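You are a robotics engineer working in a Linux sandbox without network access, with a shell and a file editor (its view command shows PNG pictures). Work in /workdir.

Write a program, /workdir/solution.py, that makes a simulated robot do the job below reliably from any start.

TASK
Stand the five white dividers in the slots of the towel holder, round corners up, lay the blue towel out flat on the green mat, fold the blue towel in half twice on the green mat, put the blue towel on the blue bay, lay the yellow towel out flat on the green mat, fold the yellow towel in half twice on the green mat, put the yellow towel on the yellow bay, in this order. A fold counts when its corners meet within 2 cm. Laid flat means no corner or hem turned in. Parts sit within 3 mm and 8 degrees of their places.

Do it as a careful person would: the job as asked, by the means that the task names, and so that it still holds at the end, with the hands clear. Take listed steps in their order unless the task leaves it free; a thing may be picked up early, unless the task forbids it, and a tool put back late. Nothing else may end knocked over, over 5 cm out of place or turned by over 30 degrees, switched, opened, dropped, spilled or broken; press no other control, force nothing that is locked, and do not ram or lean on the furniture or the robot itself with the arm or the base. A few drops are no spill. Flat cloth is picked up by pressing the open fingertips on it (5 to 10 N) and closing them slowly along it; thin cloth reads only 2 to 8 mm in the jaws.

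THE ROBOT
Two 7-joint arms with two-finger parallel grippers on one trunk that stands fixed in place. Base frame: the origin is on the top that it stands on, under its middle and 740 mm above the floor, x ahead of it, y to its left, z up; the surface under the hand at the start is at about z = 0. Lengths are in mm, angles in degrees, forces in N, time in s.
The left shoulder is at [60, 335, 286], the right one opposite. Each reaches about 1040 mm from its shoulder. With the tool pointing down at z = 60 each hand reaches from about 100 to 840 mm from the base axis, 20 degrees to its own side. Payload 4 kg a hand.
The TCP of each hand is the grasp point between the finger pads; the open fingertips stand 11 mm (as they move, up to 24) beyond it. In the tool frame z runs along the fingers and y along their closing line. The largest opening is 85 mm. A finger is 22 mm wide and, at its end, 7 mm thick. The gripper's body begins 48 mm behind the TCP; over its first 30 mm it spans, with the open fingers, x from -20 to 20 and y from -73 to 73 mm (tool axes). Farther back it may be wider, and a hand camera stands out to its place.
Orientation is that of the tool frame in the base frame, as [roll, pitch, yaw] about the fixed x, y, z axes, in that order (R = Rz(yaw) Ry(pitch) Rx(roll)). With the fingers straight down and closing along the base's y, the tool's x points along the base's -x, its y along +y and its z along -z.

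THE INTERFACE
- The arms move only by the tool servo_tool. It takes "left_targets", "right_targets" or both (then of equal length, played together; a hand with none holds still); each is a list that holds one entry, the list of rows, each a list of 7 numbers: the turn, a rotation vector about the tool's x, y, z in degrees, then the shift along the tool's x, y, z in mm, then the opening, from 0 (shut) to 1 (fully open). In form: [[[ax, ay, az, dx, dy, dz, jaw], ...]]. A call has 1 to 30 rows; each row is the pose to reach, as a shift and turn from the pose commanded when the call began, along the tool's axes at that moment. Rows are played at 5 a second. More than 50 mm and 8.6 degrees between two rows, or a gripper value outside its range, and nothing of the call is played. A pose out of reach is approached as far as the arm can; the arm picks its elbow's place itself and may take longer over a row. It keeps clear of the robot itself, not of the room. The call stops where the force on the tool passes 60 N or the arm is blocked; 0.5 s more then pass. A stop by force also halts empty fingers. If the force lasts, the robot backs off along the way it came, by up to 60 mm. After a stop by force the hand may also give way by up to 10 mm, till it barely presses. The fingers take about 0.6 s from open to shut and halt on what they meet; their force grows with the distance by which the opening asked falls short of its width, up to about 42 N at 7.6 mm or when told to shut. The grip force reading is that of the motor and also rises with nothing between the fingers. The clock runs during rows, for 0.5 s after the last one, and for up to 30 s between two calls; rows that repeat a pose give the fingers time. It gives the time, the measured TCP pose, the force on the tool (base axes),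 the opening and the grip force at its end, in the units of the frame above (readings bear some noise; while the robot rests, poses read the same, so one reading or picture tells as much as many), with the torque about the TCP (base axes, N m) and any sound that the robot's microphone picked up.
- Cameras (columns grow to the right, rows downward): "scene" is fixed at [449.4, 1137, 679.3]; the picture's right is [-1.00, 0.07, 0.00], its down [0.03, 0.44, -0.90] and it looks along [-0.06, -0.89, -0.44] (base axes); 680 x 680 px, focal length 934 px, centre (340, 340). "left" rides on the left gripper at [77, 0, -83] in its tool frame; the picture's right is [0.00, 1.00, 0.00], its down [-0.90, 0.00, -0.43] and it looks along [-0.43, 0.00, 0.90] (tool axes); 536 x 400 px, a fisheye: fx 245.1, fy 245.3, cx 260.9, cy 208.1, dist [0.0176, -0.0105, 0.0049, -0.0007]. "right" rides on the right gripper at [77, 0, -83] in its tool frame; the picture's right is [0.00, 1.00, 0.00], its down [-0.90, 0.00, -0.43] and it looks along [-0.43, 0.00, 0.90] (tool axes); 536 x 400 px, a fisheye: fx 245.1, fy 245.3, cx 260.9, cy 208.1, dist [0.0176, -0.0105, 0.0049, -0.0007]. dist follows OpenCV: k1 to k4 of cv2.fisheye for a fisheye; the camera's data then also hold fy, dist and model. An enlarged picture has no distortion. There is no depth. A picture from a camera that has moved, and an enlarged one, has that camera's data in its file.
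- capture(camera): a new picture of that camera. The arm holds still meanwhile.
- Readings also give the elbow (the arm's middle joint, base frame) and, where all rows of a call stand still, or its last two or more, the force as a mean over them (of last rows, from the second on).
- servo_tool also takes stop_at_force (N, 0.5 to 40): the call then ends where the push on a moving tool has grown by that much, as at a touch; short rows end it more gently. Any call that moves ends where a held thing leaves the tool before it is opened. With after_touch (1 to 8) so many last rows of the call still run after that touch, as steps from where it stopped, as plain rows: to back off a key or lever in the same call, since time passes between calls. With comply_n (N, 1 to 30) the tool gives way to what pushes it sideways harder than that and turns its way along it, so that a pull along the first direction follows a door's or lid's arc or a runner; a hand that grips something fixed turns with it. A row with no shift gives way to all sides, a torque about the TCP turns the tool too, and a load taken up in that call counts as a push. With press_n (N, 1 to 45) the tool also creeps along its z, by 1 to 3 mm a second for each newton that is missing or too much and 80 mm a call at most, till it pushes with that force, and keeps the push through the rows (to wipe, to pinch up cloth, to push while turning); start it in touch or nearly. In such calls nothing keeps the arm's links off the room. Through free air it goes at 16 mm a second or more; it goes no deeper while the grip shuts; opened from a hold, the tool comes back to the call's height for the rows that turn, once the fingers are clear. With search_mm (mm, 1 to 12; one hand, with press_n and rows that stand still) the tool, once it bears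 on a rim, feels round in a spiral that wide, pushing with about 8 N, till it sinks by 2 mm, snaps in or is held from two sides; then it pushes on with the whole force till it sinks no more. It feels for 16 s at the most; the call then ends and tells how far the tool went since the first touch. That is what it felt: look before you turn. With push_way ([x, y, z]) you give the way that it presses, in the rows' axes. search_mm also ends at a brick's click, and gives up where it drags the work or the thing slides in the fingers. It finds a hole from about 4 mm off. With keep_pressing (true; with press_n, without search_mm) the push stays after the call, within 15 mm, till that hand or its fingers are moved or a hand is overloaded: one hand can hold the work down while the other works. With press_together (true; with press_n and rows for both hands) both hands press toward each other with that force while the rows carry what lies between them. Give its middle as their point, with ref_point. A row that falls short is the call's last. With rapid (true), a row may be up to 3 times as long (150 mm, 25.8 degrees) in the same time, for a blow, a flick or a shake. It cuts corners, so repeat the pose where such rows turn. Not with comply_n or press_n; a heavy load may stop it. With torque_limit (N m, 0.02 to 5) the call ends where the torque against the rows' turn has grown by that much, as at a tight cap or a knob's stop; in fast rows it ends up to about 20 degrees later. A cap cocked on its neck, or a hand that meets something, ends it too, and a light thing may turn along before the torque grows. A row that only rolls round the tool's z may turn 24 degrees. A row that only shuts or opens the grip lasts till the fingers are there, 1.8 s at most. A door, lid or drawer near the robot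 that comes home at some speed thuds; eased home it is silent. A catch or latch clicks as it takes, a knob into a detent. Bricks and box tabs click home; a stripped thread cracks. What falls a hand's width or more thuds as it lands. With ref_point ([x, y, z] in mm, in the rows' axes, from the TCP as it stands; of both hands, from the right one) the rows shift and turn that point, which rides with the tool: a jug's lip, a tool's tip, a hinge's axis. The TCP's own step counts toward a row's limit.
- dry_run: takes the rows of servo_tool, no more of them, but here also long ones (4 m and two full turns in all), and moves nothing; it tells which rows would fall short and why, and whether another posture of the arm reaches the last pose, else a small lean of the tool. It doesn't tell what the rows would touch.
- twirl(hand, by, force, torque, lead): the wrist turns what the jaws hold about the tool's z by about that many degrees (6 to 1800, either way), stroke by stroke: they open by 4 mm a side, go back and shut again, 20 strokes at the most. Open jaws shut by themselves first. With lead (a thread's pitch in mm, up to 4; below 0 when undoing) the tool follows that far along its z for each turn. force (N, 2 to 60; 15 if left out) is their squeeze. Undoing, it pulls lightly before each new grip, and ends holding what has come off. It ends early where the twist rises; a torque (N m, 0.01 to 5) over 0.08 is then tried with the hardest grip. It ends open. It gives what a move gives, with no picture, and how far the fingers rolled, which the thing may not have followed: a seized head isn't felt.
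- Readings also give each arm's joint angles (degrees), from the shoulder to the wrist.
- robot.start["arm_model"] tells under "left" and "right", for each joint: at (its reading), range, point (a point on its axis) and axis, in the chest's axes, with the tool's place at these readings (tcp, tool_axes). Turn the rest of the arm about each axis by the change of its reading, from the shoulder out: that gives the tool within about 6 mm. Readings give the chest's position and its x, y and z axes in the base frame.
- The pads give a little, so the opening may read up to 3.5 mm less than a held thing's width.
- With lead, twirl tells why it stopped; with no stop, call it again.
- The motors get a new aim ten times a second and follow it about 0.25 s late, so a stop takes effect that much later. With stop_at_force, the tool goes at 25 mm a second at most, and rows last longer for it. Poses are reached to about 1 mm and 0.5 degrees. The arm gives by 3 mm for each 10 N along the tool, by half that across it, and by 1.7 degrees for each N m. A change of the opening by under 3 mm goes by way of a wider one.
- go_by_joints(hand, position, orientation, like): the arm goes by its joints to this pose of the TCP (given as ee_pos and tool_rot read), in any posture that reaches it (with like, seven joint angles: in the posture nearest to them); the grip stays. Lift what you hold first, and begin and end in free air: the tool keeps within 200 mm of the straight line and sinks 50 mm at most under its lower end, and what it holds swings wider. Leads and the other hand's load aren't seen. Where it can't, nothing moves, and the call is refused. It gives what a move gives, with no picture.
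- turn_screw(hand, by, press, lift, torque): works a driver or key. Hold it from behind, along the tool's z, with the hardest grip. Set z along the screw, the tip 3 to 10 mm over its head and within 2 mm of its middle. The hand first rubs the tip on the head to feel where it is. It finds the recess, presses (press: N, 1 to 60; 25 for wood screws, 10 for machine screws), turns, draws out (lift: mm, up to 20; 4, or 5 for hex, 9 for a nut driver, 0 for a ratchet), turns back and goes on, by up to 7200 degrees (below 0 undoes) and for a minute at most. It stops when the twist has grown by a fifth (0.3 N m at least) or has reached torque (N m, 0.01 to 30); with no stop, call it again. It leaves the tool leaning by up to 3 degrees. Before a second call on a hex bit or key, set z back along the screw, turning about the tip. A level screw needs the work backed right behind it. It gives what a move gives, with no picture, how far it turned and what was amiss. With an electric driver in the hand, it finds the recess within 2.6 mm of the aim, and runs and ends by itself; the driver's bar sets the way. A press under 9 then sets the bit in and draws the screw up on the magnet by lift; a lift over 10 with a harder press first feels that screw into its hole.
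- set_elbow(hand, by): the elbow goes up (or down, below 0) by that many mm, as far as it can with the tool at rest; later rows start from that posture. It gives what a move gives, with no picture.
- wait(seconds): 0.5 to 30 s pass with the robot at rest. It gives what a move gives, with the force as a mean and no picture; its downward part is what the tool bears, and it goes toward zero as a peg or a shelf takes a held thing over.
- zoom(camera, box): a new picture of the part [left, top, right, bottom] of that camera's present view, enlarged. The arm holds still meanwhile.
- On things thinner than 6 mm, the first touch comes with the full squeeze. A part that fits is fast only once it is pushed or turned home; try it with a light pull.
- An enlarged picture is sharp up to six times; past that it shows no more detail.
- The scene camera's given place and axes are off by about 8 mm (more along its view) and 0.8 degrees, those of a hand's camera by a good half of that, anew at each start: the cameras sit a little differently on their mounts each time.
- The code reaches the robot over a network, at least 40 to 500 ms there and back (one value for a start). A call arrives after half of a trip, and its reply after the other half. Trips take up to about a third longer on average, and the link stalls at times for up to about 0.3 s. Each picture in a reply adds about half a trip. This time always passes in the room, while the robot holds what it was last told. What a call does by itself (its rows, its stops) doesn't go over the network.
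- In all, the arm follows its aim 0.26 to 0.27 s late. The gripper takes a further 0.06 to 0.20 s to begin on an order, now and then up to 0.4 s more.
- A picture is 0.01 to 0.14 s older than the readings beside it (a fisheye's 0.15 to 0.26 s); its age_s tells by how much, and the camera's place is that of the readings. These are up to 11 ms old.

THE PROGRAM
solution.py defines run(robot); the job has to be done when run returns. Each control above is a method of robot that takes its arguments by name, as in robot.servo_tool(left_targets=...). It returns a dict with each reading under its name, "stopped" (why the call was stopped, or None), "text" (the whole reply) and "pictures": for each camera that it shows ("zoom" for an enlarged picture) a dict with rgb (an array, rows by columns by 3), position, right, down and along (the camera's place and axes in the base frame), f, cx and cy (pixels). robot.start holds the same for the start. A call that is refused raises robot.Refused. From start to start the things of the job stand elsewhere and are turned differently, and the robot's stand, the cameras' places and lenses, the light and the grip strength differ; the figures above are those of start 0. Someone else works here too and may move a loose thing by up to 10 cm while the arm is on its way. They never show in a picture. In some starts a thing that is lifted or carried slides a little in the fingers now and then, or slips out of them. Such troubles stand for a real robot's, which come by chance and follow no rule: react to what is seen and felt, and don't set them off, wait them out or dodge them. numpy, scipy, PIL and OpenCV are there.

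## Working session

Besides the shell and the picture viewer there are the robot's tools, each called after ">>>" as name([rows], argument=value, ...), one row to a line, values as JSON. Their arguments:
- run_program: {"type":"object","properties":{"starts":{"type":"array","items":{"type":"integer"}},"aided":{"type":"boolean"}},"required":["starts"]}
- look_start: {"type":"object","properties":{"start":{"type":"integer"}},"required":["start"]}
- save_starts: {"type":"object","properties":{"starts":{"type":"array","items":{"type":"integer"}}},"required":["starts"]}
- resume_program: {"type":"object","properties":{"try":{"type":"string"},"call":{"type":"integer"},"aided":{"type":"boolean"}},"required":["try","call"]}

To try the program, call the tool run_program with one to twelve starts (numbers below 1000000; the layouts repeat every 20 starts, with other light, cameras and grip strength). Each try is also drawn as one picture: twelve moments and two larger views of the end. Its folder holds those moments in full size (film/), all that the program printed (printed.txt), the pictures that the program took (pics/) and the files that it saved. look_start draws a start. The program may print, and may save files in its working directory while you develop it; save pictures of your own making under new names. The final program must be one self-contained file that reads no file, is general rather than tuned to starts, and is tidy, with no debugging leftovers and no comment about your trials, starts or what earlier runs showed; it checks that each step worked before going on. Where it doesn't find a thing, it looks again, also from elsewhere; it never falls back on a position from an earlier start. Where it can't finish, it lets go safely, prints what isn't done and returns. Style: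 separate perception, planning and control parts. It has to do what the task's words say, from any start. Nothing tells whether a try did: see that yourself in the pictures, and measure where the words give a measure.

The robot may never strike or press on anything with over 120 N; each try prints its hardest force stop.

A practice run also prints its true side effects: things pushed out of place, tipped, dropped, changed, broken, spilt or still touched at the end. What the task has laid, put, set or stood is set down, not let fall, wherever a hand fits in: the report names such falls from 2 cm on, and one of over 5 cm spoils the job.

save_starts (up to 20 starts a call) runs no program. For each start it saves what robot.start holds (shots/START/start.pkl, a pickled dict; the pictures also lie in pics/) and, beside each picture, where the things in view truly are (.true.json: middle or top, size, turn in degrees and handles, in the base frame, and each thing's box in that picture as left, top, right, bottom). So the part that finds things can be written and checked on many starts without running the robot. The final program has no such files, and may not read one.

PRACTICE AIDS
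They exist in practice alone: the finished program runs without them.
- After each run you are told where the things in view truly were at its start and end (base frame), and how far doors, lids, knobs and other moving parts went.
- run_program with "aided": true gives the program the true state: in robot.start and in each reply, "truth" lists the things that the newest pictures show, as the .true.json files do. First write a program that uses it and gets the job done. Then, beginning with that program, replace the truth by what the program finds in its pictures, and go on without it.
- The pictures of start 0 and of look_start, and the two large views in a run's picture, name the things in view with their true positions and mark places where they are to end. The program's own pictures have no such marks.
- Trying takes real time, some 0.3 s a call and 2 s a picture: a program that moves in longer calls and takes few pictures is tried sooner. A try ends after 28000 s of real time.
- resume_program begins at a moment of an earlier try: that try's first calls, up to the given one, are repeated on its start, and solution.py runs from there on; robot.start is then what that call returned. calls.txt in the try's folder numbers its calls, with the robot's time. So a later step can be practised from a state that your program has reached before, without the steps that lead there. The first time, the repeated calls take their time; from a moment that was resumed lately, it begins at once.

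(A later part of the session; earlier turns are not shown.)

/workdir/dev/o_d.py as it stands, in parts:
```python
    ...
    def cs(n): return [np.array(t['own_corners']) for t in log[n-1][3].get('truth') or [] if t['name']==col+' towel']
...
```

```bash
cd /workdir && wc -l src/*.py && cat src/a_head.py && sed -n 315,900p src/e_job.py
```

```text
  141 src/a_head.py
  451 src/b_perception.py
  285 src/c_planning.py
  137 src/d_control.py
  667 src/e_job.py
 1681 total
"""Stand five dividers in the towel holder, then spread, fold and put away two towels.

Parts: geometry, perception (pictures to places), planning (places to hand paths), control (paths
to the robot) and the job that ties them together. Lengths are in mm, angles in degrees, forces in N.
"""
from contextlib import suppress
from dataclasses import dataclass
from itertools import permutations

import cv2
import numpy as np
from scipy import ndimage
from scipy.optimize import least_squares
from scipy.signal import find_peaks
from scipy.spatial.transform import Rotation
from scipy.stats import siegelslopes

# The robot.
HANDS = ("left", "right")
SIDE = {"left": 1, "right": -1}
SHOULDER = {hand: np.array([60.0, 335.0 * side, 286.0]) for hand, side in SIDE.items()}
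TOOL_DOWN = np.diag([-1.0, 1.0, -1.0])
WRIST_TO_TCP = 310.0
WRIST_NEAREST, WRIST_FARTHEST = {"left": 253.0, "right": 266.0}, 735.0
WRIST_RANGE = 166.0
OPEN = 85.0
FINGER_WIDTH, FINGER_THICKNESS = 22.0, 7.0
TRAVEL_Z = 190.0

# The sizes of the things.
DIVIDER_LENGTH, DIVIDER_HEIGHT, DIVIDER_THICKNESS, DIVIDER_RADIUS = 160.0, 75.0, 6.0, 16.0
STAND_FLOOR, STAND_PITCH = 6.0, 42.0
HOLDER_FLOOR, HOLDER_RAIL = 12.0, 26.0
TOWEL_SIDE, LAYER, PRESSED_LAYER = 278.0, 6.0, 2.7

# The holder in its own frame: x runs from its open front to its back, y from yellow to blue.
BAYS = {"blue": (0.0, 98.0), "yellow": (0.0, -98.0)}
BAY_PAINT = np.array([164.0, 150.0])
BOARD_MIDDLE, BOARD_SIZE = np.array([10.0, 0.0]), np.array([208.0, 412.0])
SLOTS = ((7.0, -196.0, 0.0), (103.0, -98.0, 90.0), (7.0, 0.0, 0.0),
         (103.0, 98.0, 90.0), (7.0, 196.0, 0.0))


class Setback(Exception):
    """A step did not work out; the caller may try again."""


# ---------------------------------------------------------------------------------------------
# Geometry
# ---------------------------------------------------------------------------------------------

def length(vector):
    return np.linalg.norm(vector, axis=-1)


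def unit(vector):
    return vector / (length(vector)[..., None] + 1e-9)


def way(angle):
    return np.array([np.cos(np.radians(angle)), np.sin(np.radians(angle))])


def heading(vector):
    return np.degrees(np.arctan2(vector[1], vector[0]))


def nearest_angle(angle, to, period=360.0):
    return to + (angle - to + period / 2) % period - period / 2


def box_distance(points, size):
    """Signed distance of points from the rim of a box about the origin, negative inside."""
    return (np.abs(points) - np.asarray(size) / 2).max(axis=-1)


@dataclass
class Frame:
    """A place on the table and the heading of its x axis."""
    origin: np.ndarray
    angle: float = 0.0

    @property
    def axes(self):
        return np.array([way(self.angle), way(self.angle + 90)])

    def world(self, points):
        return self.origin + np.asarray(points, float) @ self.axes

    def local(self, points):
        return (np.asarray(points, float) - self.origin) @ self.axes.T

    def child(self, x, y, angle=0.0):
        return Frame(self.world([x, y]), self.angle + angle)


def off_board(places, holder):
    """How far places lie outside the holder's board."""
    return box_distance(holder.local(places) - BOARD_MIDDLE, BOARD_SIZE)


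# A hand's pose is an array that can be interpolated: the TCP, the yaw about the vertical (not
# wrapped, as the wrist has end stops), the lean of the fingers as a level vector, the opening.
XY, XYZ, Z, YAW, LEAN, JAW = slice(0, 2), slice(0, 3), 2, 3, slice(4, 6), 6


def pose(xy, z, yaw, jaw, lean=(0.0, 0.0)):
    return np.array([*xy, z, yaw, *lean, jaw], float)


def altered(q, shift=(0.0, 0.0), rise=0.0, jaw=None):
    return pose(q[XY] + shift, q[Z] + rise, q[YAW], q[JAW] if jaw is None else jaw, q[LEAN])


def swing(lean):
    return Rotation.from_rotvec([lean[1], -lean[0], 0.0], degrees=True).as_matrix()


def tool_axes(q):
    return swing(q[LEAN]) @ Rotation.from_euler("z", q[YAW], degrees=True).as_matrix() @ TOOL_DOWN


def pose_from_axes(tcp, axes, yaw_near, jaw):
    fingers = axes[:, 2]
    lean = np.degrees(np.arctan2(length(fingers[:2]), -fingers[2])) * way(heading(fingers))
    yaw = heading((swing(lean).T @ axes @ TOOL_DOWN)[:, 0])
    return pose(tcp[:2], tcp[2], nearest_angle(yaw, yaw_near), jaw, lean)


def pose_with(tool_point, xy, z, yaw, jaw, lean=(0.0, 0.0)):
    """The pose that brings a point given in the tool's frame to a place."""
    q = pose(xy, z, yaw, jaw, lean)
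    q[XYZ] -= tool_axes(q) @ tool_point
    return q


def tip_reach(jaw):
    """How far the fingertips stand beyond the TCP; they swing on links of 57 mm."""
    return np.sqrt(57.0 ** 2 - (jaw / 2 - 6.0) ** 2) - 32.8


        if not arms.holds("right"):
            raise Setback("the right hand missed it")
        self._open("left")
        arms.go("left", handover_pose("left", place, OPEN, 90.0), step=15.0)
        arms.rest("left")
        self.offset = self.rise = 0.0


class Towel:
    """Spreads one towel on the mat, folds it twice and lays it in its bay."""

    def __init__(self, arms, table, colour):
        self.arms, self.table, self.colour = arms, table, colour
        self.place = None
        self.folds = 0
        self.tugs = 0
        self.turns = 0
        self.hung_from = None
        self.laid = False
        self.carried = False
        self.side_by_side = False

    @property
    def work(self):
        return self.table.mat.child(11.0, 2.0)

    def finish(self):
        """Look, then take the step that the towel's state calls for, until it lies in its bay."""
        steps = (self._fold_once, self._fold_again, self._put_away)
        for _ in range(ROUNDS):
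            try:
                if self.carried:
                    self._fetch_back()
                cloth = self._survey()
                if not (cloth.is_neat(self.folds, self.work.angle) and self._lies_well(cloth)):
                    self._spread(cloth)
                elif not self.folds and self._wrong_face_up(cloth):
                    self._turn_over(cloth)
                else:
                    steps[self.folds](cloth)
                    self.folds, self.tugs, self.turns = self.folds + 1, 0, 0
                    if self.folds == len(steps):
                        return
            except Setback as setback:
                print(f"{self.colour} towel: {setback}")
                self._let_go()
        raise Setback(f"the {self.colour} towel could not be finished")

    def _lies_well(self, cloth):
        """Whether the towel is on the mat and leaves the hands room beside the holder."""
        table, slack = self.table, 12.0 * self.folds
        on_mat = box_distance(table.mat.local(cloth.points), table.mat_size).max() < slack
        return on_mat and off_board(cloth.points, table.holder).min() > 36.0 - 2 * slack

    def _outline(self, view):
        return find_cloth(view, self.colour, (1 + self.folds) * LAYER, self.table.holder)

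    def _survey(self):
        """The towel's whole outline, seen from straight above."""
        arms, hand = self.arms, "left"
        height, spread = ((430.0, 30.0), (370.0, 28.0), (310.0, 25.0))[self.folds]
        arms.rest("right")
        cloth = None
        for yaw, extra in ((180.0, 0.0), (180.0, 50.0), (120.0, 100.0), (230.0, 100.0)):
            if self.place is None:
                self.place = self.table.search(hand, self._outline, f"{self.colour} towel").middle
            view = arms.look_from(hand, self.place, height + extra, self.work.angle + yaw, spread + extra / 12)
            cloth = self._outline(view)
            self.place = cloth.middle if cloth else None
            if cloth and not cloth.hidden.any() and length(cloth.middle - view.eye[:2]) < 80:
                break
        if not cloth:
            raise Setback(f"the {self.colour} towel is not in view")
        return cloth

    def _pinch(self, holds, pinch):
        paths = together({hand: pinch_path(hold, pinch) for hand, hold in holds.items()})
        self.arms.travel({hand: altered(q, rise=40) for hand, q in paths[0].items()}, height=130.0)
        self.arms.move(paths[:2], step=12.0)
        self.arms.move(paths, press_n=pinch.press)
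        print("pinch", [self.arms.opening(h) for h in holds])
        if min(map(self.arms.opening, holds)) < pinch.least_opening:
            self.arms.move(together({h: release_path(hold, pinch, 0.0) for h, hold in holds.items()}), step=5.0)
            raise Setback("the pinch missed a layer")

    def _let_go(self):
        """Open the hands, after trailing down on the mat whatever one of them holds aloft."""
        arms = self.arms
        with suppress(Setback):
            aloft = [h for h in HANDS if arms.holds(h) and arms.pose(h)[Z] > 70]
            if len(aloft) == 1:
                empty = [h for h in HANDS if h not in aloft]
                self._part(empty)
                arms.rest(*empty)
            if aloft:
                now = {h: arms.pose(h) for h in aloft}
                shift = self.work.origin - np.mean([q[XY] for q in now.values()], axis=0)
                onward = shift + 110 * way(self.work.angle)
                arms.travel({h: altered(q, shift) for h, q in now.items()}, height=240.0, step=25.0)
                arms.move([{h: altered(q, onward, 50 - q[Z]) for h, q in now.items()}], step=20.0)
        with suppress(Setback):
            arms.move([{h: altered(arms.pose(h), rise=8, jaw=45.0) for h in HANDS if arms.jaw[h] < 20}] * 2)
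        with suppress(Setback):
            self._part(HANDS)

    def _part(self, hands):
        if self.side_by_side:
            self.arms.move(together({h: parting_path(self.arms.pose(h)) for h in hands}), step=25.0)
            self.side_by_side = False

    def _spread(self, cloth):
        """One step toward a flat towel."""
        doubled = self.laid and cloth.area < 0.65 * TOWEL_SIDE ** 2
        self.folds, self.tugs, self.laid = 0, self.tugs + 1, False
        holder, tangled = self.table.holder, doubled or self.tugs > 4
        corners = [c for c in cloth.corners() if c.doubt < 2.7 and has_room(c, holder)]
        if self.hung_from is not None:
            corners = trailing_corners(cloth, self.hung_from, holder)
        edge, self.hung_from = free_edge(cloth, self.work.angle, holder), None
        if tangled or not (edge or corners):
            self._shake_out("left", cloth.middle)
            self.tugs = 0
        elif edge:
            self._lay_flat(edge)
            self.laid = True
        else:
            self._free_an_edge(cloth, corners[0])

    def _shake_out(self, hand, place):
        """Lift the towel by a pleat of its top layer, so that folds drop out and corners trail."""
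        arms = self.arms
        low = pose(place, tip_reach(50.0), 110.0 * SIDE[hand], 50.0)
        arms.travel({hand: altered(low, rise=110)}, height=130.0)
        arms.go(hand, low, step=6.0, stop_at_force=3.0)
        top = arms.pose(hand)[Z] - low[Z]
        jaws = np.r_[np.full(3, 50.0), np.linspace(50.0, 0.0, 12), 0.0]
        arms.go(hand, *[pose(place, top + tip_reach(jaw), low[YAW], jaw) for jaw in jaws], press_n=6.0)
        if not arms.holds(hand):
            raise Setback("the pinch caught no cloth")
        self._hang_and_trail(hand, place)
        self._let_go()

    def _hang_and_trail(self, hand, middle):
        """Let the towel hang from one hand, then trail it down on the mat as a kite."""
        arms, track = self.arms, self.work.child(0.0, -20.0, 22.0 if hand == "left" else -5.0)
        here, clear = arms.pose(hand), TOWEL_SIDE * np.sqrt(2) + 60
        yaw = track.angle + 90 * SIDE[hand]
        start = pose(track.world([-160, 0]), clear, yaw, 0.0)
        aloft = (here[XY], clear + 50) if self.carried else ((here[XY] + track.origin) / 2, clear + 10)
        arms.go(hand, altered(here, rise=40), pose((here[XY] + middle) / 2, 230.0, here[YAW], 0.0),
                pose(*aloft, here[YAW], 0.0), *[start] * 5, step=30.0)
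        self.place, self.carried = track.world([50, 0]), False
        arms.go(hand, pose(track.world([-130, 0]), clear - 65, yaw, 0.0),
                pose(track.world([245, 0]), 35.0, yaw, 0.0), step=25.0)
        self.hung_from = arms.pose(hand)[XY]

    def _free_an_edge(self, cloth, corner):
        """Hung from a corner and a point beside the opposite one, the towel lets one edge trail."""
        arms = self.arms
        yaw = hold_on("left", corner, 90.0, 360.0).yaw
        close_up = self._outline(arms.look_from("left", corner.origin, 235.0, yaw))
        same = [c for c in (close_up.corners() if close_up else []) if length(c.origin - corner.origin) < 25]
        if not same:
            raise Setback("the corner is not where it was")
        self._pinch({"left": hold_on("left", same[0], yaw, 360.0)}, CORNER_PINCH)
        self._hang_and_trail("left", cloth.middle)
        kite = self._outline(arms.look_from("right", self.work.world([-30, -70]), 320.0, self.work.angle - 160))
        if not kite:
            raise Setback("the trailed towel is not in view")
        held = arms.pose("left")[XY]
        rim = rim_beside_tail(kite, held)
        if length(kite.points - held).max() < TOWEL_SIDE or length(rim.origin - held) < 180:
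            raise Setback("it hangs doubled")
        if not has_room(rim, self.table.holder):
            raise Setback("it trails too near the holder")
        self.hung_from = None
        self._pinch({"right": hold_on("right", rim, -180.0)}, CORNER_PINCH)
        track = self.work.child(17.0, 20.0, 28.0)
        yaws = self._yaws_across(track)
        width = self._hang_taut(track, yaws, -60)
        arms.move([abreast(track, x, z, width, yaws) for x, z in (*TRAIL, (112, 34))], step=20.0)
        self.place = track.world([60, -30])
        self._let_go()

    def _yaws_across(self, track):
        """The hands' yaws once the line between them has been turned across a track."""
        left, right = map(self.arms.pose, HANDS)
        turn = nearest_angle(track.angle + 90 - heading(left - right), 0.0)
        return {"left": left[YAW] + turn, "right": right[YAW] + turn}

    def _hang_taut(self, track, yaws, x):
        """Lift what both hands hold and draw it taut; returns the distance between the hands."""
        arms = self.arms
        now = {h: arms.pose(h) for h in HANDS}
        edge = now["left"][XY] - now["right"][XY]
        lying = Frame(now["right"][XY] + edge / 2, heading(edge) - 90)
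        slack = max(length(edge) - 20, 202.0)
        arms.move([{h: altered(q, rise=25) for h, q in now.items()},
                   abreast(lying, 0, 200, slack, {h: q[YAW] for h, q in now.items()}),
                   *[abreast(track, x, 340, slack, yaws)] * 3], step=25.0)
        arms.move([abreast(track, x, 340, slack + 70, yaws)], step=2.0, stop_at_force=2.0)
        print("width", length(arms.pose("left")[XY] - arms.pose("right")[XY]))
        return length(arms.pose("left")[XY] - arms.pose("right")[XY]) - 3

    def _lay_flat(self, corners):
        """Take up an edge by its corners and trail the towel down on the mat."""
        arms, work = self.arms, self.work
        ahead = heading(corners["left"].origin - corners["right"].origin) - 90
        self._pinch({h: hold_on(h, corners[h], ahead + 200 * SIDE[h]) for h in HANDS}, CORNER_PINCH)
        self._trail_flat()

    def _trail_flat(self):
        arms, work = self.arms, self.work
        square = {h: nearest_angle(work.angle + 90, yaw, 180.0) for h, yaw in self._yaws_across(work).items()}
        yaws = {h: square[h] + 15 * SIDE[h] for h in HANDS}
        width = self._hang_taut(work, yaws, -60)
        ends = {}
        for hand in HANDS:
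            corner = work.world(np.array([1, SIDE[hand]]) * TOWEL_SIDE / 2)
            goal = Hold(corner, heading(work.origin - corner), square[hand] + 45 * SIDE[hand])
            ends[hand] = laying_path(goal, (TOWEL_SIDE - width) / np.sqrt(2), 0) + smoothing_path(goal, 1)
        arms.move([abreast(work, x, z, width, yaws) for x, z in TRAIL], step=20.0)
        arms.move(together(ends), step=8.0)
        self.place = work.origin

    def _wrong_face_up(self, cloth):
        """The weave is stiffer along one diagonal, so the towel folds evenly with one face up only."""
        view = self.arms.look_from("left", cloth.middle, 300.0, self.work.angle + 180, 18.0)
        side = twill_side(view, Frame(cloth.middle, self.work.angle))
        print("twill", side)
        return FACE * side < 0 and self.turns < 4

    def _turn_over(self, cloth):
        quad = cloth.quad(self.work.angle)
        self.turns += 1
        self._lay_flat({"left": quad_corner(quad, 3), "right": quad_corner(quad, 0)})

    def _fold(self, holds, goals, pinch, laid):
        """Pinch edges, carry them over to their goals and lay them down."""
        arms = self.arms
        self._pinch(holds, pinch)
        ends = {h: laying_path(goal, laid, pinch.layers) for h, goal in goals.items()}
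        arms.move(together({h: arc(arms.pose(h), end[0]) for h, end in ends.items()}))
        arms.move(together(ends), step=7.0)

    def _fold_once(self, cloth):
        """Both hands carry the near corners over to the far ones."""
        quad = cloth.quad(self.work.angle)
        far = Frame(quad[1:3].mean(axis=0), heading(quad[2] - quad[1]) - 90)
        holds, goals = {}, {}
        for hand, near in (("left", 3), ("right", 0)):
            side = SIDE[hand]
            holds[hand] = hold_on(hand, quad_corner(quad, near), 45.0 * side)
            goal = far.child(BEYOND[hand], side * FOLD_WIDTH / 2 - FOLD_SHIFT, -135 * side)
            goals[hand] = hold_on(hand, goal, holds[hand].yaw + 90 * side)
        self._fold(holds, goals, FOLD_PINCH, CORNER_LAID)
        self.arms.move(together({h: smoothing_path(goal, 2) for h, goal in goals.items()}), step=8.0)
        self.lower = quad
        self.place = (far.origin + cloth.middle) / 2

    def _fold_again(self, cloth):
        """The left hand carries the strip's left end over to the right end of its lower layer."""
        quad = cloth.quad(self.work.angle)
        self.place = (quad[0] + quad[1] + 2 * cloth.middle) / 4
        if length(quad[1:3] - self.lower[1:3]).max() < 30:
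            quad = self.lower
        start = quad[2] + END_BIAS * unit(quad[3] - quad[2])
        end = quad[1] + (END_BIAS - END_AHEAD) * unit(quad[0] - quad[1])
        hold = hold_on("left", Frame(start, heading(end - start)), 180.0)
        self._fold({"left": hold}, {"left": Hold(end, hold.inward + 180, hold.yaw)}, END_PINCH, END_LAID)
        corner = Hold(quad[1] + 16.0 * unit(quad[0] - quad[1]), hold.inward + 180, hold.yaw)
        self.arms.go("left", *smoothing_path(corner, 4), step=8.0)

    def _turn_round(self, cloth):
        """Slide the folded towel round until its open side faces as the front of the holder does."""
        arms, work, angle = self.arms, self.work, self.table.holder.angle
        packet, _ = bounding_box(cloth.points, work.angle)
        self.place = work.world([10.0, -50.0])
        path = turning_path(packet, Frame(self.place, angle - 94.0))
        arms.travel({"left": altered(path[0], rise=30)}, height=60.0)
        arms.go("left", path[0], step=10.0)
        arms.go("left", *path, press_n=5.0)
        arms.go("left", altered(path[-1], rise=60), step=15.0)
        cloth = self._survey()
        if not cloth.is_neat(2, angle):
            raise Setback("it has come undone")
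        return bounding_box(cloth.points, angle)

    def _put_away(self, cloth):
        """Both hands carry the folded towel by all layers of its open side into its bay."""
        arms, table = self.arms, self.table
        arms.rest("left")
        if not table.holder_stayed(self._look_at_bay()):
            with suppress(Setback):
                table.find_holder()
        arms.rest("right")
        packet, size = self._turn_round(cloth)
        holds = side_by_side(packet.child(-size[0] / 2, 0.0), STACK_HOLDS)
        goals = side_by_side(table.holder.child(*BAYS[self.colour]).child(-74.0, 4.0), STACK_HOLDS)
        self.side_by_side = True
        self._pinch(holds, STACK_PINCH)
        self.carried = True
        path = together({h: carrying_path(holds[h], goals[h], size[0]) for h in HANDS})
        arms.move(path[:5], step=20.0)
        arms.move(path[5:], step=9.0)
        arms.move(together({h: release_path(goals[h], STACK_PINCH, HOLDER_FLOOR) for h in HANDS}), step=4.0)
        self._part(HANDS)
        arms.rest("left")
        corner = side_by_side(table.holder.child(*BAYS[self.colour]).child(-74.0, 0.0), {"left": 0.0, "right": -48.0})["right"]
        corner.pitch = 0.0
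        path = smoothing_path(corner, 4, HOLDER_FLOOR)
        arms.travel({"right": altered(path[1], rise=60)})
        arms.go("right", *path[1:], step=8.0)
        self.peek("right")
        if find_overhang(self._look_at_bay(), self.colour, table.holder) is not None:
            raise Setback("it does not lie within its bay")

    def _look_at_bay(self):
        holder = self.table.holder
        return self.arms.look_from("right", holder.world(BAYS[self.colour]), 380.0, holder.angle - 280)

    def _fetch_back(self):
        """Bring a towel that has slipped on its way, or lies badly in its bay, back to the mat."""
        self.folds = 0
        self.arms.rest("left")
        holder = self.table.holder
        bay = holder.world(BAYS[self.colour])
        for lookout in ((self.place + bay) / 2, self.work.origin):
            place = find_overhang(self.arms.look_from("right", lookout, 450.0, -180.0), self.colour, holder)
            if place is not None:
                break
        self._shake_out("right", bay if place is None else place)


def run(robot):
    arms = Arms(robot)
    to_do = ["stand the dividers in the holder", *(f"fold the {colour} towel and put it on its bay" for colour in COLOURS)]
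    try:
        table = Table(arms)
        dividers = Dividers(arms, table)
        for slot in SLOTS[:FILL]:
            dividers.fill(slot)
        to_do.pop(0)
        for colour in COLOURS:
            Towel(arms, table, colour).finish()
            to_do.pop(0)
    except (Setback, robot.Refused) as reason:
        print(f"Stopping: {reason}. Not done: {'; '.join(to_do)}.")
    arms.rest(*HANDS)
COLOURS = ("blue", "yellow")
ROUNDS = 25
FILL = 5
TRIES = 14
```

```bash
cd /workdir && cat dev/o_d.py; cat dev/x_more.py; cat dev/build.py; ls
```

```text
import sys; sys.path.insert(0,'/workdir/dev')
import fd
from off import *
I=lambda a:' '.join(','.join(str(int(round(x))) for x in r) for r in np.atleast_2d(a))
for T in [T for T in fd.data(sys.argv[1]) if 'bay' in T]:
    log=calls(T['dir'])[0]; col={'b':'blue','y':'yellow'}[T['id'][-1]]
    def cs(n): return [np.array(t['own_corners']) for t in log[n-1][3].get('truth') or [] if t['name']==col+' towel']
    pk=[n for n in range(T['n']['half'],T['n']['bay']+1) if log[n-1][0]=='zoom' and 'peek' in log[n-1][1]]
    s1=np.abs(cs(pk[0])[0]-cs(T['n']['quarter'])[0]).max() if pk and cs(pk[0]) else -1
    s2=np.abs(cs(pk[1])[0]-cs(T['n']['bay'])[0]).max() if pk else -1
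    m=[n for n in range(T['n']['half'],T['n']['bay']+1) if log[n-1][0]=='zoom' and '_turn_round' in log[n-1][1]][-1]
    order=[int(np.abs(cs(T['n']['quarter'])[0]-c).sum(1).argmin()) for c in T['quarter']]; tu=cs(m)[0][order]
    print(T['id'],T['par'],'hz',I(T['half'][:,2]),'|',I(fd.rel['quarter'](T['quarter'])),'z',I(T['quarter'][:,2]),'| d',I(fd.rel['bay'](T['bay'])-fd.rel['bay'](tu)),'w',I(T['w_put_away']),f"s{s1:.0f},{s2:.0f}",int(fd.sp(T['quarter'])),int(fd.sp(tu)),int(fd.sp(T['bay'])))

def _peek(self, hand):
    arms = self.arms
    if hand == "left":
        arms.robot.zoom(camera="left", box=[100, 60, 420, 380])
    else:
        bay = self.table.holder.child(*BAYS[self.colour])
        arms.look_from("right", bay.world([-80.0, -45.0]), 270.0, bay.angle - 280, 23.0)
Towel.peek = _peek
def _custom_run(robot):
    global FACE
    arms = Arms(robot); table = Table(arms); dividers = Dividers(arms, table)
    try:
        for slot in SLOTS[:FILL]: dividers.fill(slot)
        for colour in COLOURS: Towel(arms, table, colour).finish()
        k = 0
        while arms.reading["clock"] < LIMIT:
            FACE = -1 if k == 0 else 1
            globals()["ROUNDS"] = 9
            t = Towel(arms, table, COLOURS[(k + len(_LOG)) % 2]); t.carried = True; t.place = t.work.origin; t.finish(); k += 1
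    except Setback as e:
        print("Stopping", e)
    arms.rest(*HANDS)
"""build.py final | build.py '<variants dict>' [extra file]"""
import sys, glob, pickle
src = "".join(open(f).read() for f in sorted(glob.glob('/workdir/src/[a-e]_*.py')))
if sys.argv[1] != 'final':
    S = {}
    for i in range(20):
        s = pickle.load(open(f'/workdir/shots/{i}/start.pkl', 'rb')); S[i] = list(s['left_ee_pos']) + list(s['right_ee_pos'])
    src += open('/workdir/dev/harness.py').read() + f"\n_STARTS = {S!r}\n_VARIANTS = {sys.argv[1]}\n"
    for f in sys.argv[2:]: src += open(f).read()
compile(src, 'solution.py', 'exec')
open('/workdir/solution.py', 'w').write(src)
dev
pics
runs
shots
solution.py
src
start0
```

```bash
cd /workdir && cat src/c_planning.py; cat dev/fd.py; python3 - <<'E'
import re
s=open('dev/o_d.py').read()
s=s.replace("""    s1=np.abs(cs(pk[0])[0]-cs(T['n']['quarter'])[0]).max() if pk and cs(pk[0]) else -1
    s2=np.abs(cs(pk[1])[0]-cs(T['n']['bay'])[0]).max() if pk else -1
""","").replace('''f"s{s1:.0f},{s2:.0f}",''','')
open('dev/o_d.py','w').write(s)
E
python3 dev/o_d.py 096
```

```text
# ---------------------------------------------------------------------------------------------
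# Planning
# ---------------------------------------------------------------------------------------------

DIVIDER_HELD = 72.0      # from the TCP down to the lower edge of a freshly gripped divider
DIVIDER_JAW = 26.0       # fits between the dividers in their stand
SHALLOW = 21.0           # how much higher the hand is when it holds a divider by its very edge
OFF_MIDDLE = 52.0        # where the left hand holds a divider, to leave room for the right one


@dataclass
class Pinch:
    """How to take up an edge: how deep, how hard to press and how far the fingers lean at most."""
    layers: int
    depth: float
    press: float
    lean: float
    least_opening: float
    pressed: float = PRESSED_LAYER


CORNER_PINCH = Pinch(1, 42.0, 8.0, 5.0, 1.0)
FOLD_PINCH = Pinch(1, 42.0, 8.0, 5.0, 1.0)
END_PINCH = Pinch(2, 46.0, 8.0, 10.0, 4.5)
STACK_PINCH = Pinch(4, 62.0, 9.0, 12.0, 8.0)
CORNER_LAID = 42.0
BEYOND = {'left': 5.0, 'right': 16.0}
LAY_LEAN, LAY_RISE = 25.0, 12.0
FOLD_SHIFT = 7.0
FOLD_WIDTH = 278.0
END_LAID = 37.0
END_BIAS = 58.0
END_AHEAD = 7.0
STACK_HOLDS = {"left": 42.0, "right": -26.0}
APART = {"left": 19.0, "right": 13.0}
ARC = 0.38
SKIM, SKIM4 = 1.5, 3.0
FACE = 1
TRAIL = (*[(-180, 310)] * 5, (-120, 245), (78, 72))


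def yaw_for(hand, xy, yaw, wanted, period=180.0):
    """Among the yaws that repeat with this period, the nearest to `wanted` that the wrist allows."""
    middle = heading(xy - SHOULDER[hand][:2]) + 180.0 * SIDE[hand]
    options = nearest_angle(yaw, middle, period) + period * np.array([-1, 0, 1])
    best = min(options, key=lambda y: (max(abs(y - middle), WRIST_RANGE), abs(y - wanted)))
    return np.clip(best, middle - WRIST_RANGE, middle + WRIST_RANGE)


def within_reach(hand, q):
    """Lean the hand about its fingertips where the wrist would be too near its shoulder or too far."""
    tip = np.array([0.0, 0.0, tip_reach(q[JAW])])
    place = q[XYZ] + tool_axes(q) @ tip
    toward = unit(SHOULDER[hand][:2] - q[XY])
    for _ in range(6):
        reach = length(q[XYZ] - WRIST_TO_TCP * tool_axes(q)[:, 2] - SHOULDER[hand])
        lack = np.clip(reach, WRIST_NEAREST[hand], WRIST_FARTHEST) - reach
        if abs(lack) < 0.5:
            break
        lean = q[LEAN] + toward * np.degrees(lack / WRIST_TO_TCP)
        q = pose_with(tip, place[:2], place[2], q[YAW], q[JAW], lean)
    return q


def rows_through(start, waypoints, step):
    """Rows that lead the hands together through waypoints, each a dict of hand to pose."""
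    rows, here = [], dict(start)
    for waypoint in waypoints:
        there = {**here, **waypoint}
        count = 1
        for hand in there:
            change = there[hand] - here[hand]
            turn = np.hypot(change[YAW], length(change[LEAN]))
            turn += 0.4 * min(abs(change[YAW]), length(change[LEAN]))
            count = max(count, length(change[XYZ]) / step, turn / 7.6, abs(change[JAW]) / 12.0)
        for share in np.linspace(0.0, 1.0, int(np.ceil(count)) + 1)[1:]:
            rows.append({h: here[h] + (there[h] - here[h]) * share for h in there})
        here = there
    return rows


def together(paths):
    """Waypoints from equally long lists of poses, one list for each hand."""
    return [dict(zip(paths, poses)) for poses in zip(*paths.values())]


def rest_pose(hand):
    return pose(SHOULDER[hand][:2] + [400.0, 50.0 * SIDE[hand]], 270.0, 135.0 * SIDE[hand], OPEN)


def overhead_pose(mount, xy, height, yaw, pitch=13.0, jaw=OPEN):
    """The camera straight above a place, pitched so that the open fingers stay out of the way."""
    return pose_with(mount.place, xy, height, yaw, jaw, pitch * way(yaw + 180))


def calibration_poses(hand, mount, mat):
    """Views of the mat that differ in place, height and yaw."""
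    side = SIDE[hand]
    views = ((0, 190, 430, 90, 4), (60, -60, 290, 120, 25), (-40, 20, 440, 180, 10),
             (130, 30, 330, 200, 30), (0, 120, 400, 270, 25), (10, -90, 380, 250, 20))
    return [overhead_pose(mount, mat.origin + [x, y * side], z, yaw * side, pitch)
            for x, y, z, yaw, pitch in views]


def divider_pose(frame, bottom, jaw, tilt=0.0, shift=0.0):
    """The hand on a divider whose +x bottom corner is at this height, that end tilted down."""
    corner = np.array([DIVIDER_LENGTH / 2, 0.0, DIVIDER_HELD])
    return pose_with(corner, frame.world([DIVIDER_LENGTH / 2 + shift, 0.0]), bottom,
                     frame.angle - 180.0, jaw, -tilt * way(frame.angle))


def righting_path(top, slot):
    """Take a divider by its very edge and use it to push upright the one that leans on it from a slot."""
    edge = np.array([0.0, 0.0, DIVIDER_HELD + SHALLOW - DIVIDER_HEIGHT])
    along, across = slot.local(top.origin)
    tilt = np.arcsin(np.clip((across - STAND_PITCH) / DIVIDER_HEIGHT, 0.0, 0.2))
    steps = ((across, 25, tilt, DIVIDER_JAW), (across, 0, tilt, DIVIDER_JAW), (across + 30 * tilt, 30, tilt, 0),
             (STAND_PITCH, 30, 0, 0), (DIVIDER_THICKNESS + 1, 30, 0, 0), (20, 30, 0, 0), (20, 95, 0, 0))
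    return [pose_with(edge, slot.world([along, y]), STAND_FLOOR + DIVIDER_HEIGHT + rise, top.angle - 180.0,
                      jaw, np.degrees(lean) * way(top.angle - 90.0)) for y, rise, lean, jaw in steps]


def plate_pose(plate, yaw, along, gap, jaw):
    """The hand square over a lying divider, its fingertips short of it by a gap."""
    middle = (along * np.cos(np.radians(yaw - plate.angle)), 0.0, tip_reach(max(jaw, DIVIDER_HEIGHT)) + gap)
    return pose_with(middle, plate.origin, plate.z, yaw, jaw, plate.lean)


def handover_pose(hand, place, jaw, back=0.0):
    """The left hand holds a divider across its width, slanted; the right one is at its top edge."""
    middle = {"left": (-OFF_MIDDLE, 0.0, tip_reach(DIVIDER_HEIGHT) - DIVIDER_THICKNESS / 2 + 1),
              "right": (0.0, 0.0, DIVIDER_HELD - DIVIDER_HEIGHT / 2)}[hand]
    return pose_with(np.add(middle, (0.0, 0.0, back)), place.origin, 170.0, place.angle + 180.0 * SIDE[hand],
                     jaw, 45.0 * way(place.angle - 90.0 * SIDE[hand]))


@dataclass
class Hold:
    """A hand at a point of a towel's edge, its jaws closing along the way into the cloth."""
    edge: np.ndarray
    inward: float
    yaw: float
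    pitch: float = 0.0

    def finger_at(self, finger, depth, z, jaw, lean=0.0):
        """The inner (+1) or outer (-1) fingertip this far inside the edge, leaning inward."""
        side = finger * np.sign(way(self.yaw + 90) @ way(self.inward))
        tip = np.array([0.0, side * jaw / 2, tip_reach(jaw)])
        z += FINGER_WIDTH / 2 * np.sin(np.radians(self.pitch))
        return pose_with(tip, self.edge + depth * way(self.inward), z, self.yaw, jaw,
                         lean * way(self.inward) + self.pitch * way(self.yaw))


def side_by_side(edge, places):
    """Holds for both hands on one short edge: they lean apart and have their cameras outside."""
    middle = np.mean(list(places.values()))
    yaws = {hand: edge.angle - 90 * np.sign(y - middle) for hand, y in places.items()}
    return {hand: Hold(edge.world([0.0, y]), edge.angle, nearest_angle(yaws[hand], 140 * SIDE[hand]),
                       APART[hand]) for hand, y in places.items()}


def pinch_path(hold, pinch):
    """The inner fingertip rests on the cloth while the outer one slides in under the edge."""
    top, path = pinch.layers * pinch.pressed, []
    for jaw in np.r_[np.ones(4), np.linspace(1.0, 0.0, 15), np.zeros(2)] * min(pinch.depth + 10.0, OPEN):
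        gap = max(jaw, (pinch.layers - 1) * LAYER)
        lean = min(pinch.lean, np.degrees(np.arcsin(top / (gap + FINGER_THICKNESS))))
        path.append(altered(hold.finger_at(1, pinch.depth, top + 2, gap, lean), jaw=jaw))
    return path


def laying_path(hold, depth, layers_below):
    """Lay a held edge down leaning, open, and draw the lower finger out from under it."""
    z = layers_below * LAYER + FINGER_THICKNESS * np.sin(np.radians(LAY_LEAN)) + LAY_RISE
    return [hold.finger_at(-1, inside, z + rise, jaw, LAY_LEAN) for inside, rise, jaw in
            ((depth, 3, 0.0), (depth - 3, 0, 30.0), (depth - 6, 0, 30.0), (-10, 3, 30.0))]


def smoothing_path(hold, layers, floor=0.0):
    """Stroke outward just over a laid edge, which takes out the curl that the jaws have left."""
    z = floor + layers * LAYER + (SKIM if layers < 4 else SKIM4)
    return [hold.finger_at(1, inside, z + rise, jaw) for inside, rise, jaw in
            ((15, 30, 30.0), (55, 30, 0.0), (55, 0, 0.0), (50, 0, 0.0), (-12, 0, 0.0), (-12, 25, 0.0))]


def turning_path(packet, goal):
    """Open fingertips on the diagonal through a folded towel's corners slide it round as a whole."""
    start, end = (pose(place.world([15.0, -15.0]), 15.0 + tip_reach(OPEN), place.angle + 225, OPEN)
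                  for place in (packet, goal))
    return [start + (end - start) * share for share in np.clip(np.arange(-3, 21) / 19, 0, 1)]


def carrying_path(hold, goal, side):
    """Peel a folded towel off the mat, carry it over the dividers and trail it into its bay."""
    depth = STACK_PINCH.depth
    hang = side - depth + 25
    clear = hang + HOLDER_FLOOR + DIVIDER_HEIGHT + 10
    down = ((135, hang + 15), (140, hang - 15), (110, hang - 40), (depth, 27))
    return [hold.finger_at(1, depth + 10, 52, 0.0, STACK_PINCH.lean),
            hold.finger_at(1, hang, hang, 0.0), hold.finger_at(1, hang, clear, 0.0),
            goal.finger_at(1, 80, clear, 0.0),
            *[goal.finger_at(1, inward, HOLDER_FLOOR + z, 0.0) for inward, z in down]]


def release_path(hold, pinch, floor):
    """The inner fingertip keeps the layers in place while the outer one lets their edge sink."""
    z = floor + pinch.layers * PRESSED_LAYER + 3
    steps = ((0, 0, 0), (7, 0, 15), (7, 0, 30), (7, 1, 50), (7, 1, 70), (7, 1, OPEN),
             (7, 13, OPEN), (-5, 18, OPEN), (-5, 45, OPEN))
    return [hold.finger_at(1, pinch.depth + inward, z + rise, jaw) for inward, rise, jaw in steps]


def parting_path(q):
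    """From side by side with the other hand: up, then away from it and from the robot."""
    up = altered(q, rise=max(0.0, 170.0 - q[Z]))
    aside = q[XY] - 100.0 * way(q[YAW]) + [max(0.0, 380.0 - q[0]), 0.0]
    return [up, pose(aside, up[Z] + 60.0, q[YAW], OPEN)]


def abreast(track, x, z, width, yaws):
    """Both hands, shut, side by side across a track."""
    return {hand: pose(track.world([x, SIDE[hand] * width / 2]), z, yaws[hand], 0.0) for hand in HANDS}


def arc(start, end):
    """The way of an edge that is folded over: low enough not to drag the half that stays."""
    span = length(end[XY] - start[XY])
    shares = (1 - np.cos(np.linspace(0.0, np.pi, 25)[1:])) / 2
    heights = np.abs(np.sin(np.pi * shares)) ** 0.8
    return [altered(start + (end - start) * share, rise=ARC * span * height)
            for share, height in zip(shares, heights)]


def has_room(rim, holder):
    """Whether a hand can pinch at a place of a towel's rim without touching the holder."""
    hand = [(x, y) for x in (-55.0, 10.0, 80.0) for y in (-28.0, 28.0)]
    return off_board(rim.world(hand), holder).min() > 0


def cloth_side(corner, other_end):
    """+1 or -1 by the side the cloth lies on if an edge can run from a corner to a place, else 0."""
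    spread = nearest_angle(corner.angle - heading(other_end - corner.origin), 0.0)
    return int(np.sign(spread)) if 10 < abs(spread) < 72 else 0


def free_edge(cloth, ahead, holder):
    """The corners of an edge that lies free from end to end, one for each hand; or None."""
    edges = []
    for left, right in permutations([c for c in cloth.corners() if has_room(c, holder)], 2):
        edge = Frame(left.origin, heading(right.origin - left.origin))
        span, side = length(right.origin - left.origin), cloth_side(left, right.origin)
        askew = abs(nearest_angle(edge.angle + 90 - ahead, 0.0))
        if askew < 75 and -42 < span - TOWEL_SIDE < 15 and side * cloth_side(right, left.origin) < 0:
            bow = max(abs(edge.local(cloth.rim(left.origin, side * run).origin)[1])
                      for run in range(20, int(span), 20))
            doubt = left.doubt + right.doubt + abs(span - TOWEL_SIDE) / 10 + bow / 4
            if doubt < 11:
                edges.append((doubt + askew / 30 - 1.5 * side, {"left": left, "right": right}))
    return min(edges, key=lambda edge: edge[0])[1] if edges else None


def trailing_corners(cloth, held, holder):
    """The tips of a trailed towel; true corners are those that hung lowest, so they come first."""
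    corners = [c for c in cloth.corners() if has_room(c, holder)]
    return sorted(corners, key=lambda c: c.doubt - length(c.origin - held) / 25)


def quad_corner(quad, index):
    """The frame of a quadrangle's corner, facing inward."""
    sides = unit(quad[[index - 1, (index + 1) % 4]] - quad[index])
    return Frame(quad[index], heading(sides.sum(axis=0)))


def rim_beside_tail(kite, held):
    """A place on the rim well off the diagonal that runs from the held corner to the far one."""
    tail = length(kite.points - held).argmax()
    rim = kite.points.take(tail + np.arange(220), axis=0, mode="wrap")
    aside = -Frame(rim[0], heading(held - rim[0])).local(rim)[:, 1]
    return kite.rim(rim[np.argmax(aside >= min(72.0, aside.max() - 22))])


def hold_on(hand, rim, wanted_yaw, period=180.0):
    return Hold(rim.origin, rim.angle, yaw_for(hand, rim.origin, rim.angle - 90, wanted_yaw, period))


"""fold data: list of dicts per towel"""
import sys, glob, re, numpy as np
sys.path.insert(0,'/workdir/dev'); from v import *
sp=lambda c:np.linalg.norm(c[:,None,:2]-c[None,:,:2],axis=2).max()
def data(run):
    out=[]
    for d in sorted(glob.glob(f'/workdir/runs/{int(run):03d}_*'),key=lambda d:int(d.split('start')[-1])):
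        log=calls(d)[0]; last={}; stage=prev=None; T=None; steps=''
        var=str({k:v for k,v in eval(open(d+'/log.txt').readline().split(' ',4)[-1]).items() if k not in('DROPS','ROUNDS')})
        for n,(name,where,kw,r) in enumerate(log,1):
            if name=='zoom':
                for t in r.get('truth') or []:
                    if 'own_corners' in t: last[t['name'].split()[0]]=(np.array(t['own_corners']),np.array(t['centre']),n)
                if T and '_put_away' in where and 'bay0' not in T: T['bay0']=last[col][0][order]
            m=re.search(r'_fold_once|_fold_again|_put_away|_turn_over|_fetch_back|_lay_flat|_free_an_edge|_shake_out|_even|_survey',where)
            now=m.group(0) if m else stage
            if now!=stage or n==len(log):
                if now in('_lay_flat','_free_an_edge','_shake_out','_turn_over','_fetch_back'): steps+=now[1] if now!='_fetch_back' else 'B'
                if now=='_fold_once':
                    col=min(last,key=lambda k:np.linalg.norm(last[k][1][:2]-[365,60])); c,mid,k=last[col]
                    order=[int(((c-mid)[:,:2]@q).argmax()) for q in ((1,-1),(-1,-1),(-1,1),(1,1))]
                    T=dict(par=order[0]%2,id=d.split('start')[-1]+col[0],var=var,flat=c[order],n={'flat':k},steps=steps,dir=d); out.append(T); steps=''
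                key={'_fold_once':'half','_fold_again':'quarter'}.get(prev) if stage=='_survey' else 'bay' if stage=='_put_away' else None
                if key and T and (key!='bay' or last[col][1][1]<-150): T[key]=last[col][0][order]; T[key+'_mid']=last[col][1]; T['n'][key]=last[col][2]
                prev,stage=stage,now
            if T and 'press_n' in kw and stage in('_fold_once','_fold_again','_put_away'):
                T['w'+stage]=[r[h+'_opening'] for h in('right','left') if h+'_targets' in kw]
    return out

rel={'half':lambda c:np.array([c[1]-c[0],c[2]-c[3]])[:,:2],'quarter':lambda c:(c[1:]-c[0])[:,:2],'bay':lambda c:(c[1:]-c[0])[:,[1,0]]*[-1,1]}
if __name__=='__main__':
    run=sys.argv[1]
    if run=='-': run=sorted(glob.glob('/workdir/runs/*'))[-1].split('/')[-1][:3]
    I=lambda a:' '.join(','.join(str(int(round(x))) for x in r) for r in np.atleast_2d(a))
    D=data(run)
    for var in sorted({T['var'] for T in D}):
        print('==',var); G=[T for T in D if T['var']==var]
        for T in G:
            s=f"{T['id']} {T['steps']} p{T['par']}"
            if 'half' in T: s+=f" | {I(rel['half'](T['half']))}"
            if 'quarter' in T: s+=f" | q{sp(T['quarter']):.0f}"
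            if 'bay' in T: s+=f" w{T['w_put_away'][0]} | {I(rel['bay'](T['bay']))} ({sp(T['bay']):.0f})"
            if len(sys.argv)<3: print(s)
        for par in (0,1):
          for k,f in rel.items():
            a=np.array([f(T[k]) for T in G if k in T and T['par']==par and (k=='half' or sp(T[k])<32)])
            if len(a): print('  ',par,k,len(a),'mean',I(a.mean(0)),'sd',I(a.std(0)))
        print('   spreads',sorted(int(round(sp(T['bay']))) for T in G if 'bay' in T))
53b 0 hz 3,19,8,9 | 2,-6 0,-8 -1,3 z 3,14,20,24 | d -3,-8 -1,1 -3,-4 w 16,15 11 10 15
53y 0 hz 3,16,11,10 | 2,-7 -7,-6 0,1 z 3,14,17,20 | d -3,-8 1,-4 0,-5 w 15,15 9 10 14
54b 0 hz 5,21,11,7 | 4,-6 4,-8 6,6 z 3,13,19,23 | d -8,-4 -5,2 -2,8 w 18,17 14 13 24
54y 0 hz 7,20,17,12 | 12,-4 8,-10 5,5 z 3,9,12,22 | d -7,-21 -6,-16 -4,-19 w 15,17 15 16 28
55b 0 hz 7,19,11,12 | 4,-5 2,-10 5,6 z 4,13,20,21 | d -9,-7 -3,0 0,0 w 15,16 16 15 19
55y 0 hz 3,8,21,14 | 5,-1 2,-10 7,2 z 3,8,7,21 | d -2,3 2,7 3,13 w 16,16 13 13 18
56b 0 hz 4,15,9,12 | 3,-6 2,-10 -2,1 z 3,13,19,23 | d 3,-6 6,1 4,-1 w 16,15 11 11 14
56y 0 hz 7,13,22,10 | 6,-2 0,-8 8,12 z 3,7,12,19 | d -4,-4 -2,3 -7,0 w 17,16 21 18 16
57b 0 hz 3,19,8,8 | 6,-6 0,-11 -2,1 z 3,17,18,23 | d -3,-10 -4,-1 -3,-6 w 14,13 12 12 17
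57y 0 hz 3,19,10,10 | -2,-1 -15,-11 -7,2 z 3,19,18,22 | d 3,-9 4,4 0,-3 w 14,13 18 20 14
58b 0 hz 6,23,11,11 | 7,-6 9,-5 2,5 z 3,12,18,22 | d -6,-7 -4,-3 -3,-5 w 16,18 12 11 14
58y 0 hz 7,21,9,9 | 1,-3 -8,-10 2,6 z 4,17,18,21 | d 1,-5 2,2 -1,2 w 17,14 18 16 14
60b 0 hz 4,19,8,10 | 5,-7 1,-13 -2,-3 z 3,13,18,22 | d 5,-5 7,4 8,2 w 12,14 13 14 16
60y 0 hz 3,14,11,3 | 5,-7 4,-11 5,4 z 3,13,19,30 | d 1,-5 1,2 2,3 w 14,13 15 14 18
61b 0 hz 3,11,19,9 | 6,-5 3,-10 3,3 z 3,6,9,22 | d -6,-6 -2,3 -6,-4 w 14,14 13 14 11
62b 0 hz 7,21,20,13 | 5,-6 -1,-11 1,5 z 3,9,10,21 | d 0,-6 4,3 -1,-2 w 14,13 16 15 13
62y 0 hz 3,20,11,3 | -1,-2 -13,-10 2,5 z 3,19,17,27 | d -1,-10 -4,-5 -1,3 w 15,16 21 20 27
63b 0 hz 6,17,15,10 | 6,-6 6,-6 4,9 z 3,9,15,24 | d -3,-7 -2,-1 -11,-9 w 16,15 15 15 15
63y 0 hz 5,10,8,3 | 10,-2 8,-23 5,-7 z 3,8,11,22 | d 8,-4 14,3 18,-2 w 12,13 24 24 29
64b 0 hz 3,17,12,10 | 6,-2 2,-8 3,2 z 3,12,17,25 | d -3,-7 1,4 -3,-2 w 16,14 10 11 11
65b 0 hz 3,18,10,14 | 0,-4 -14,-12 -5,1 z 3,17,16,20 | d 4,-4 4,5 -5,0 w 15,15 18 18 15
```

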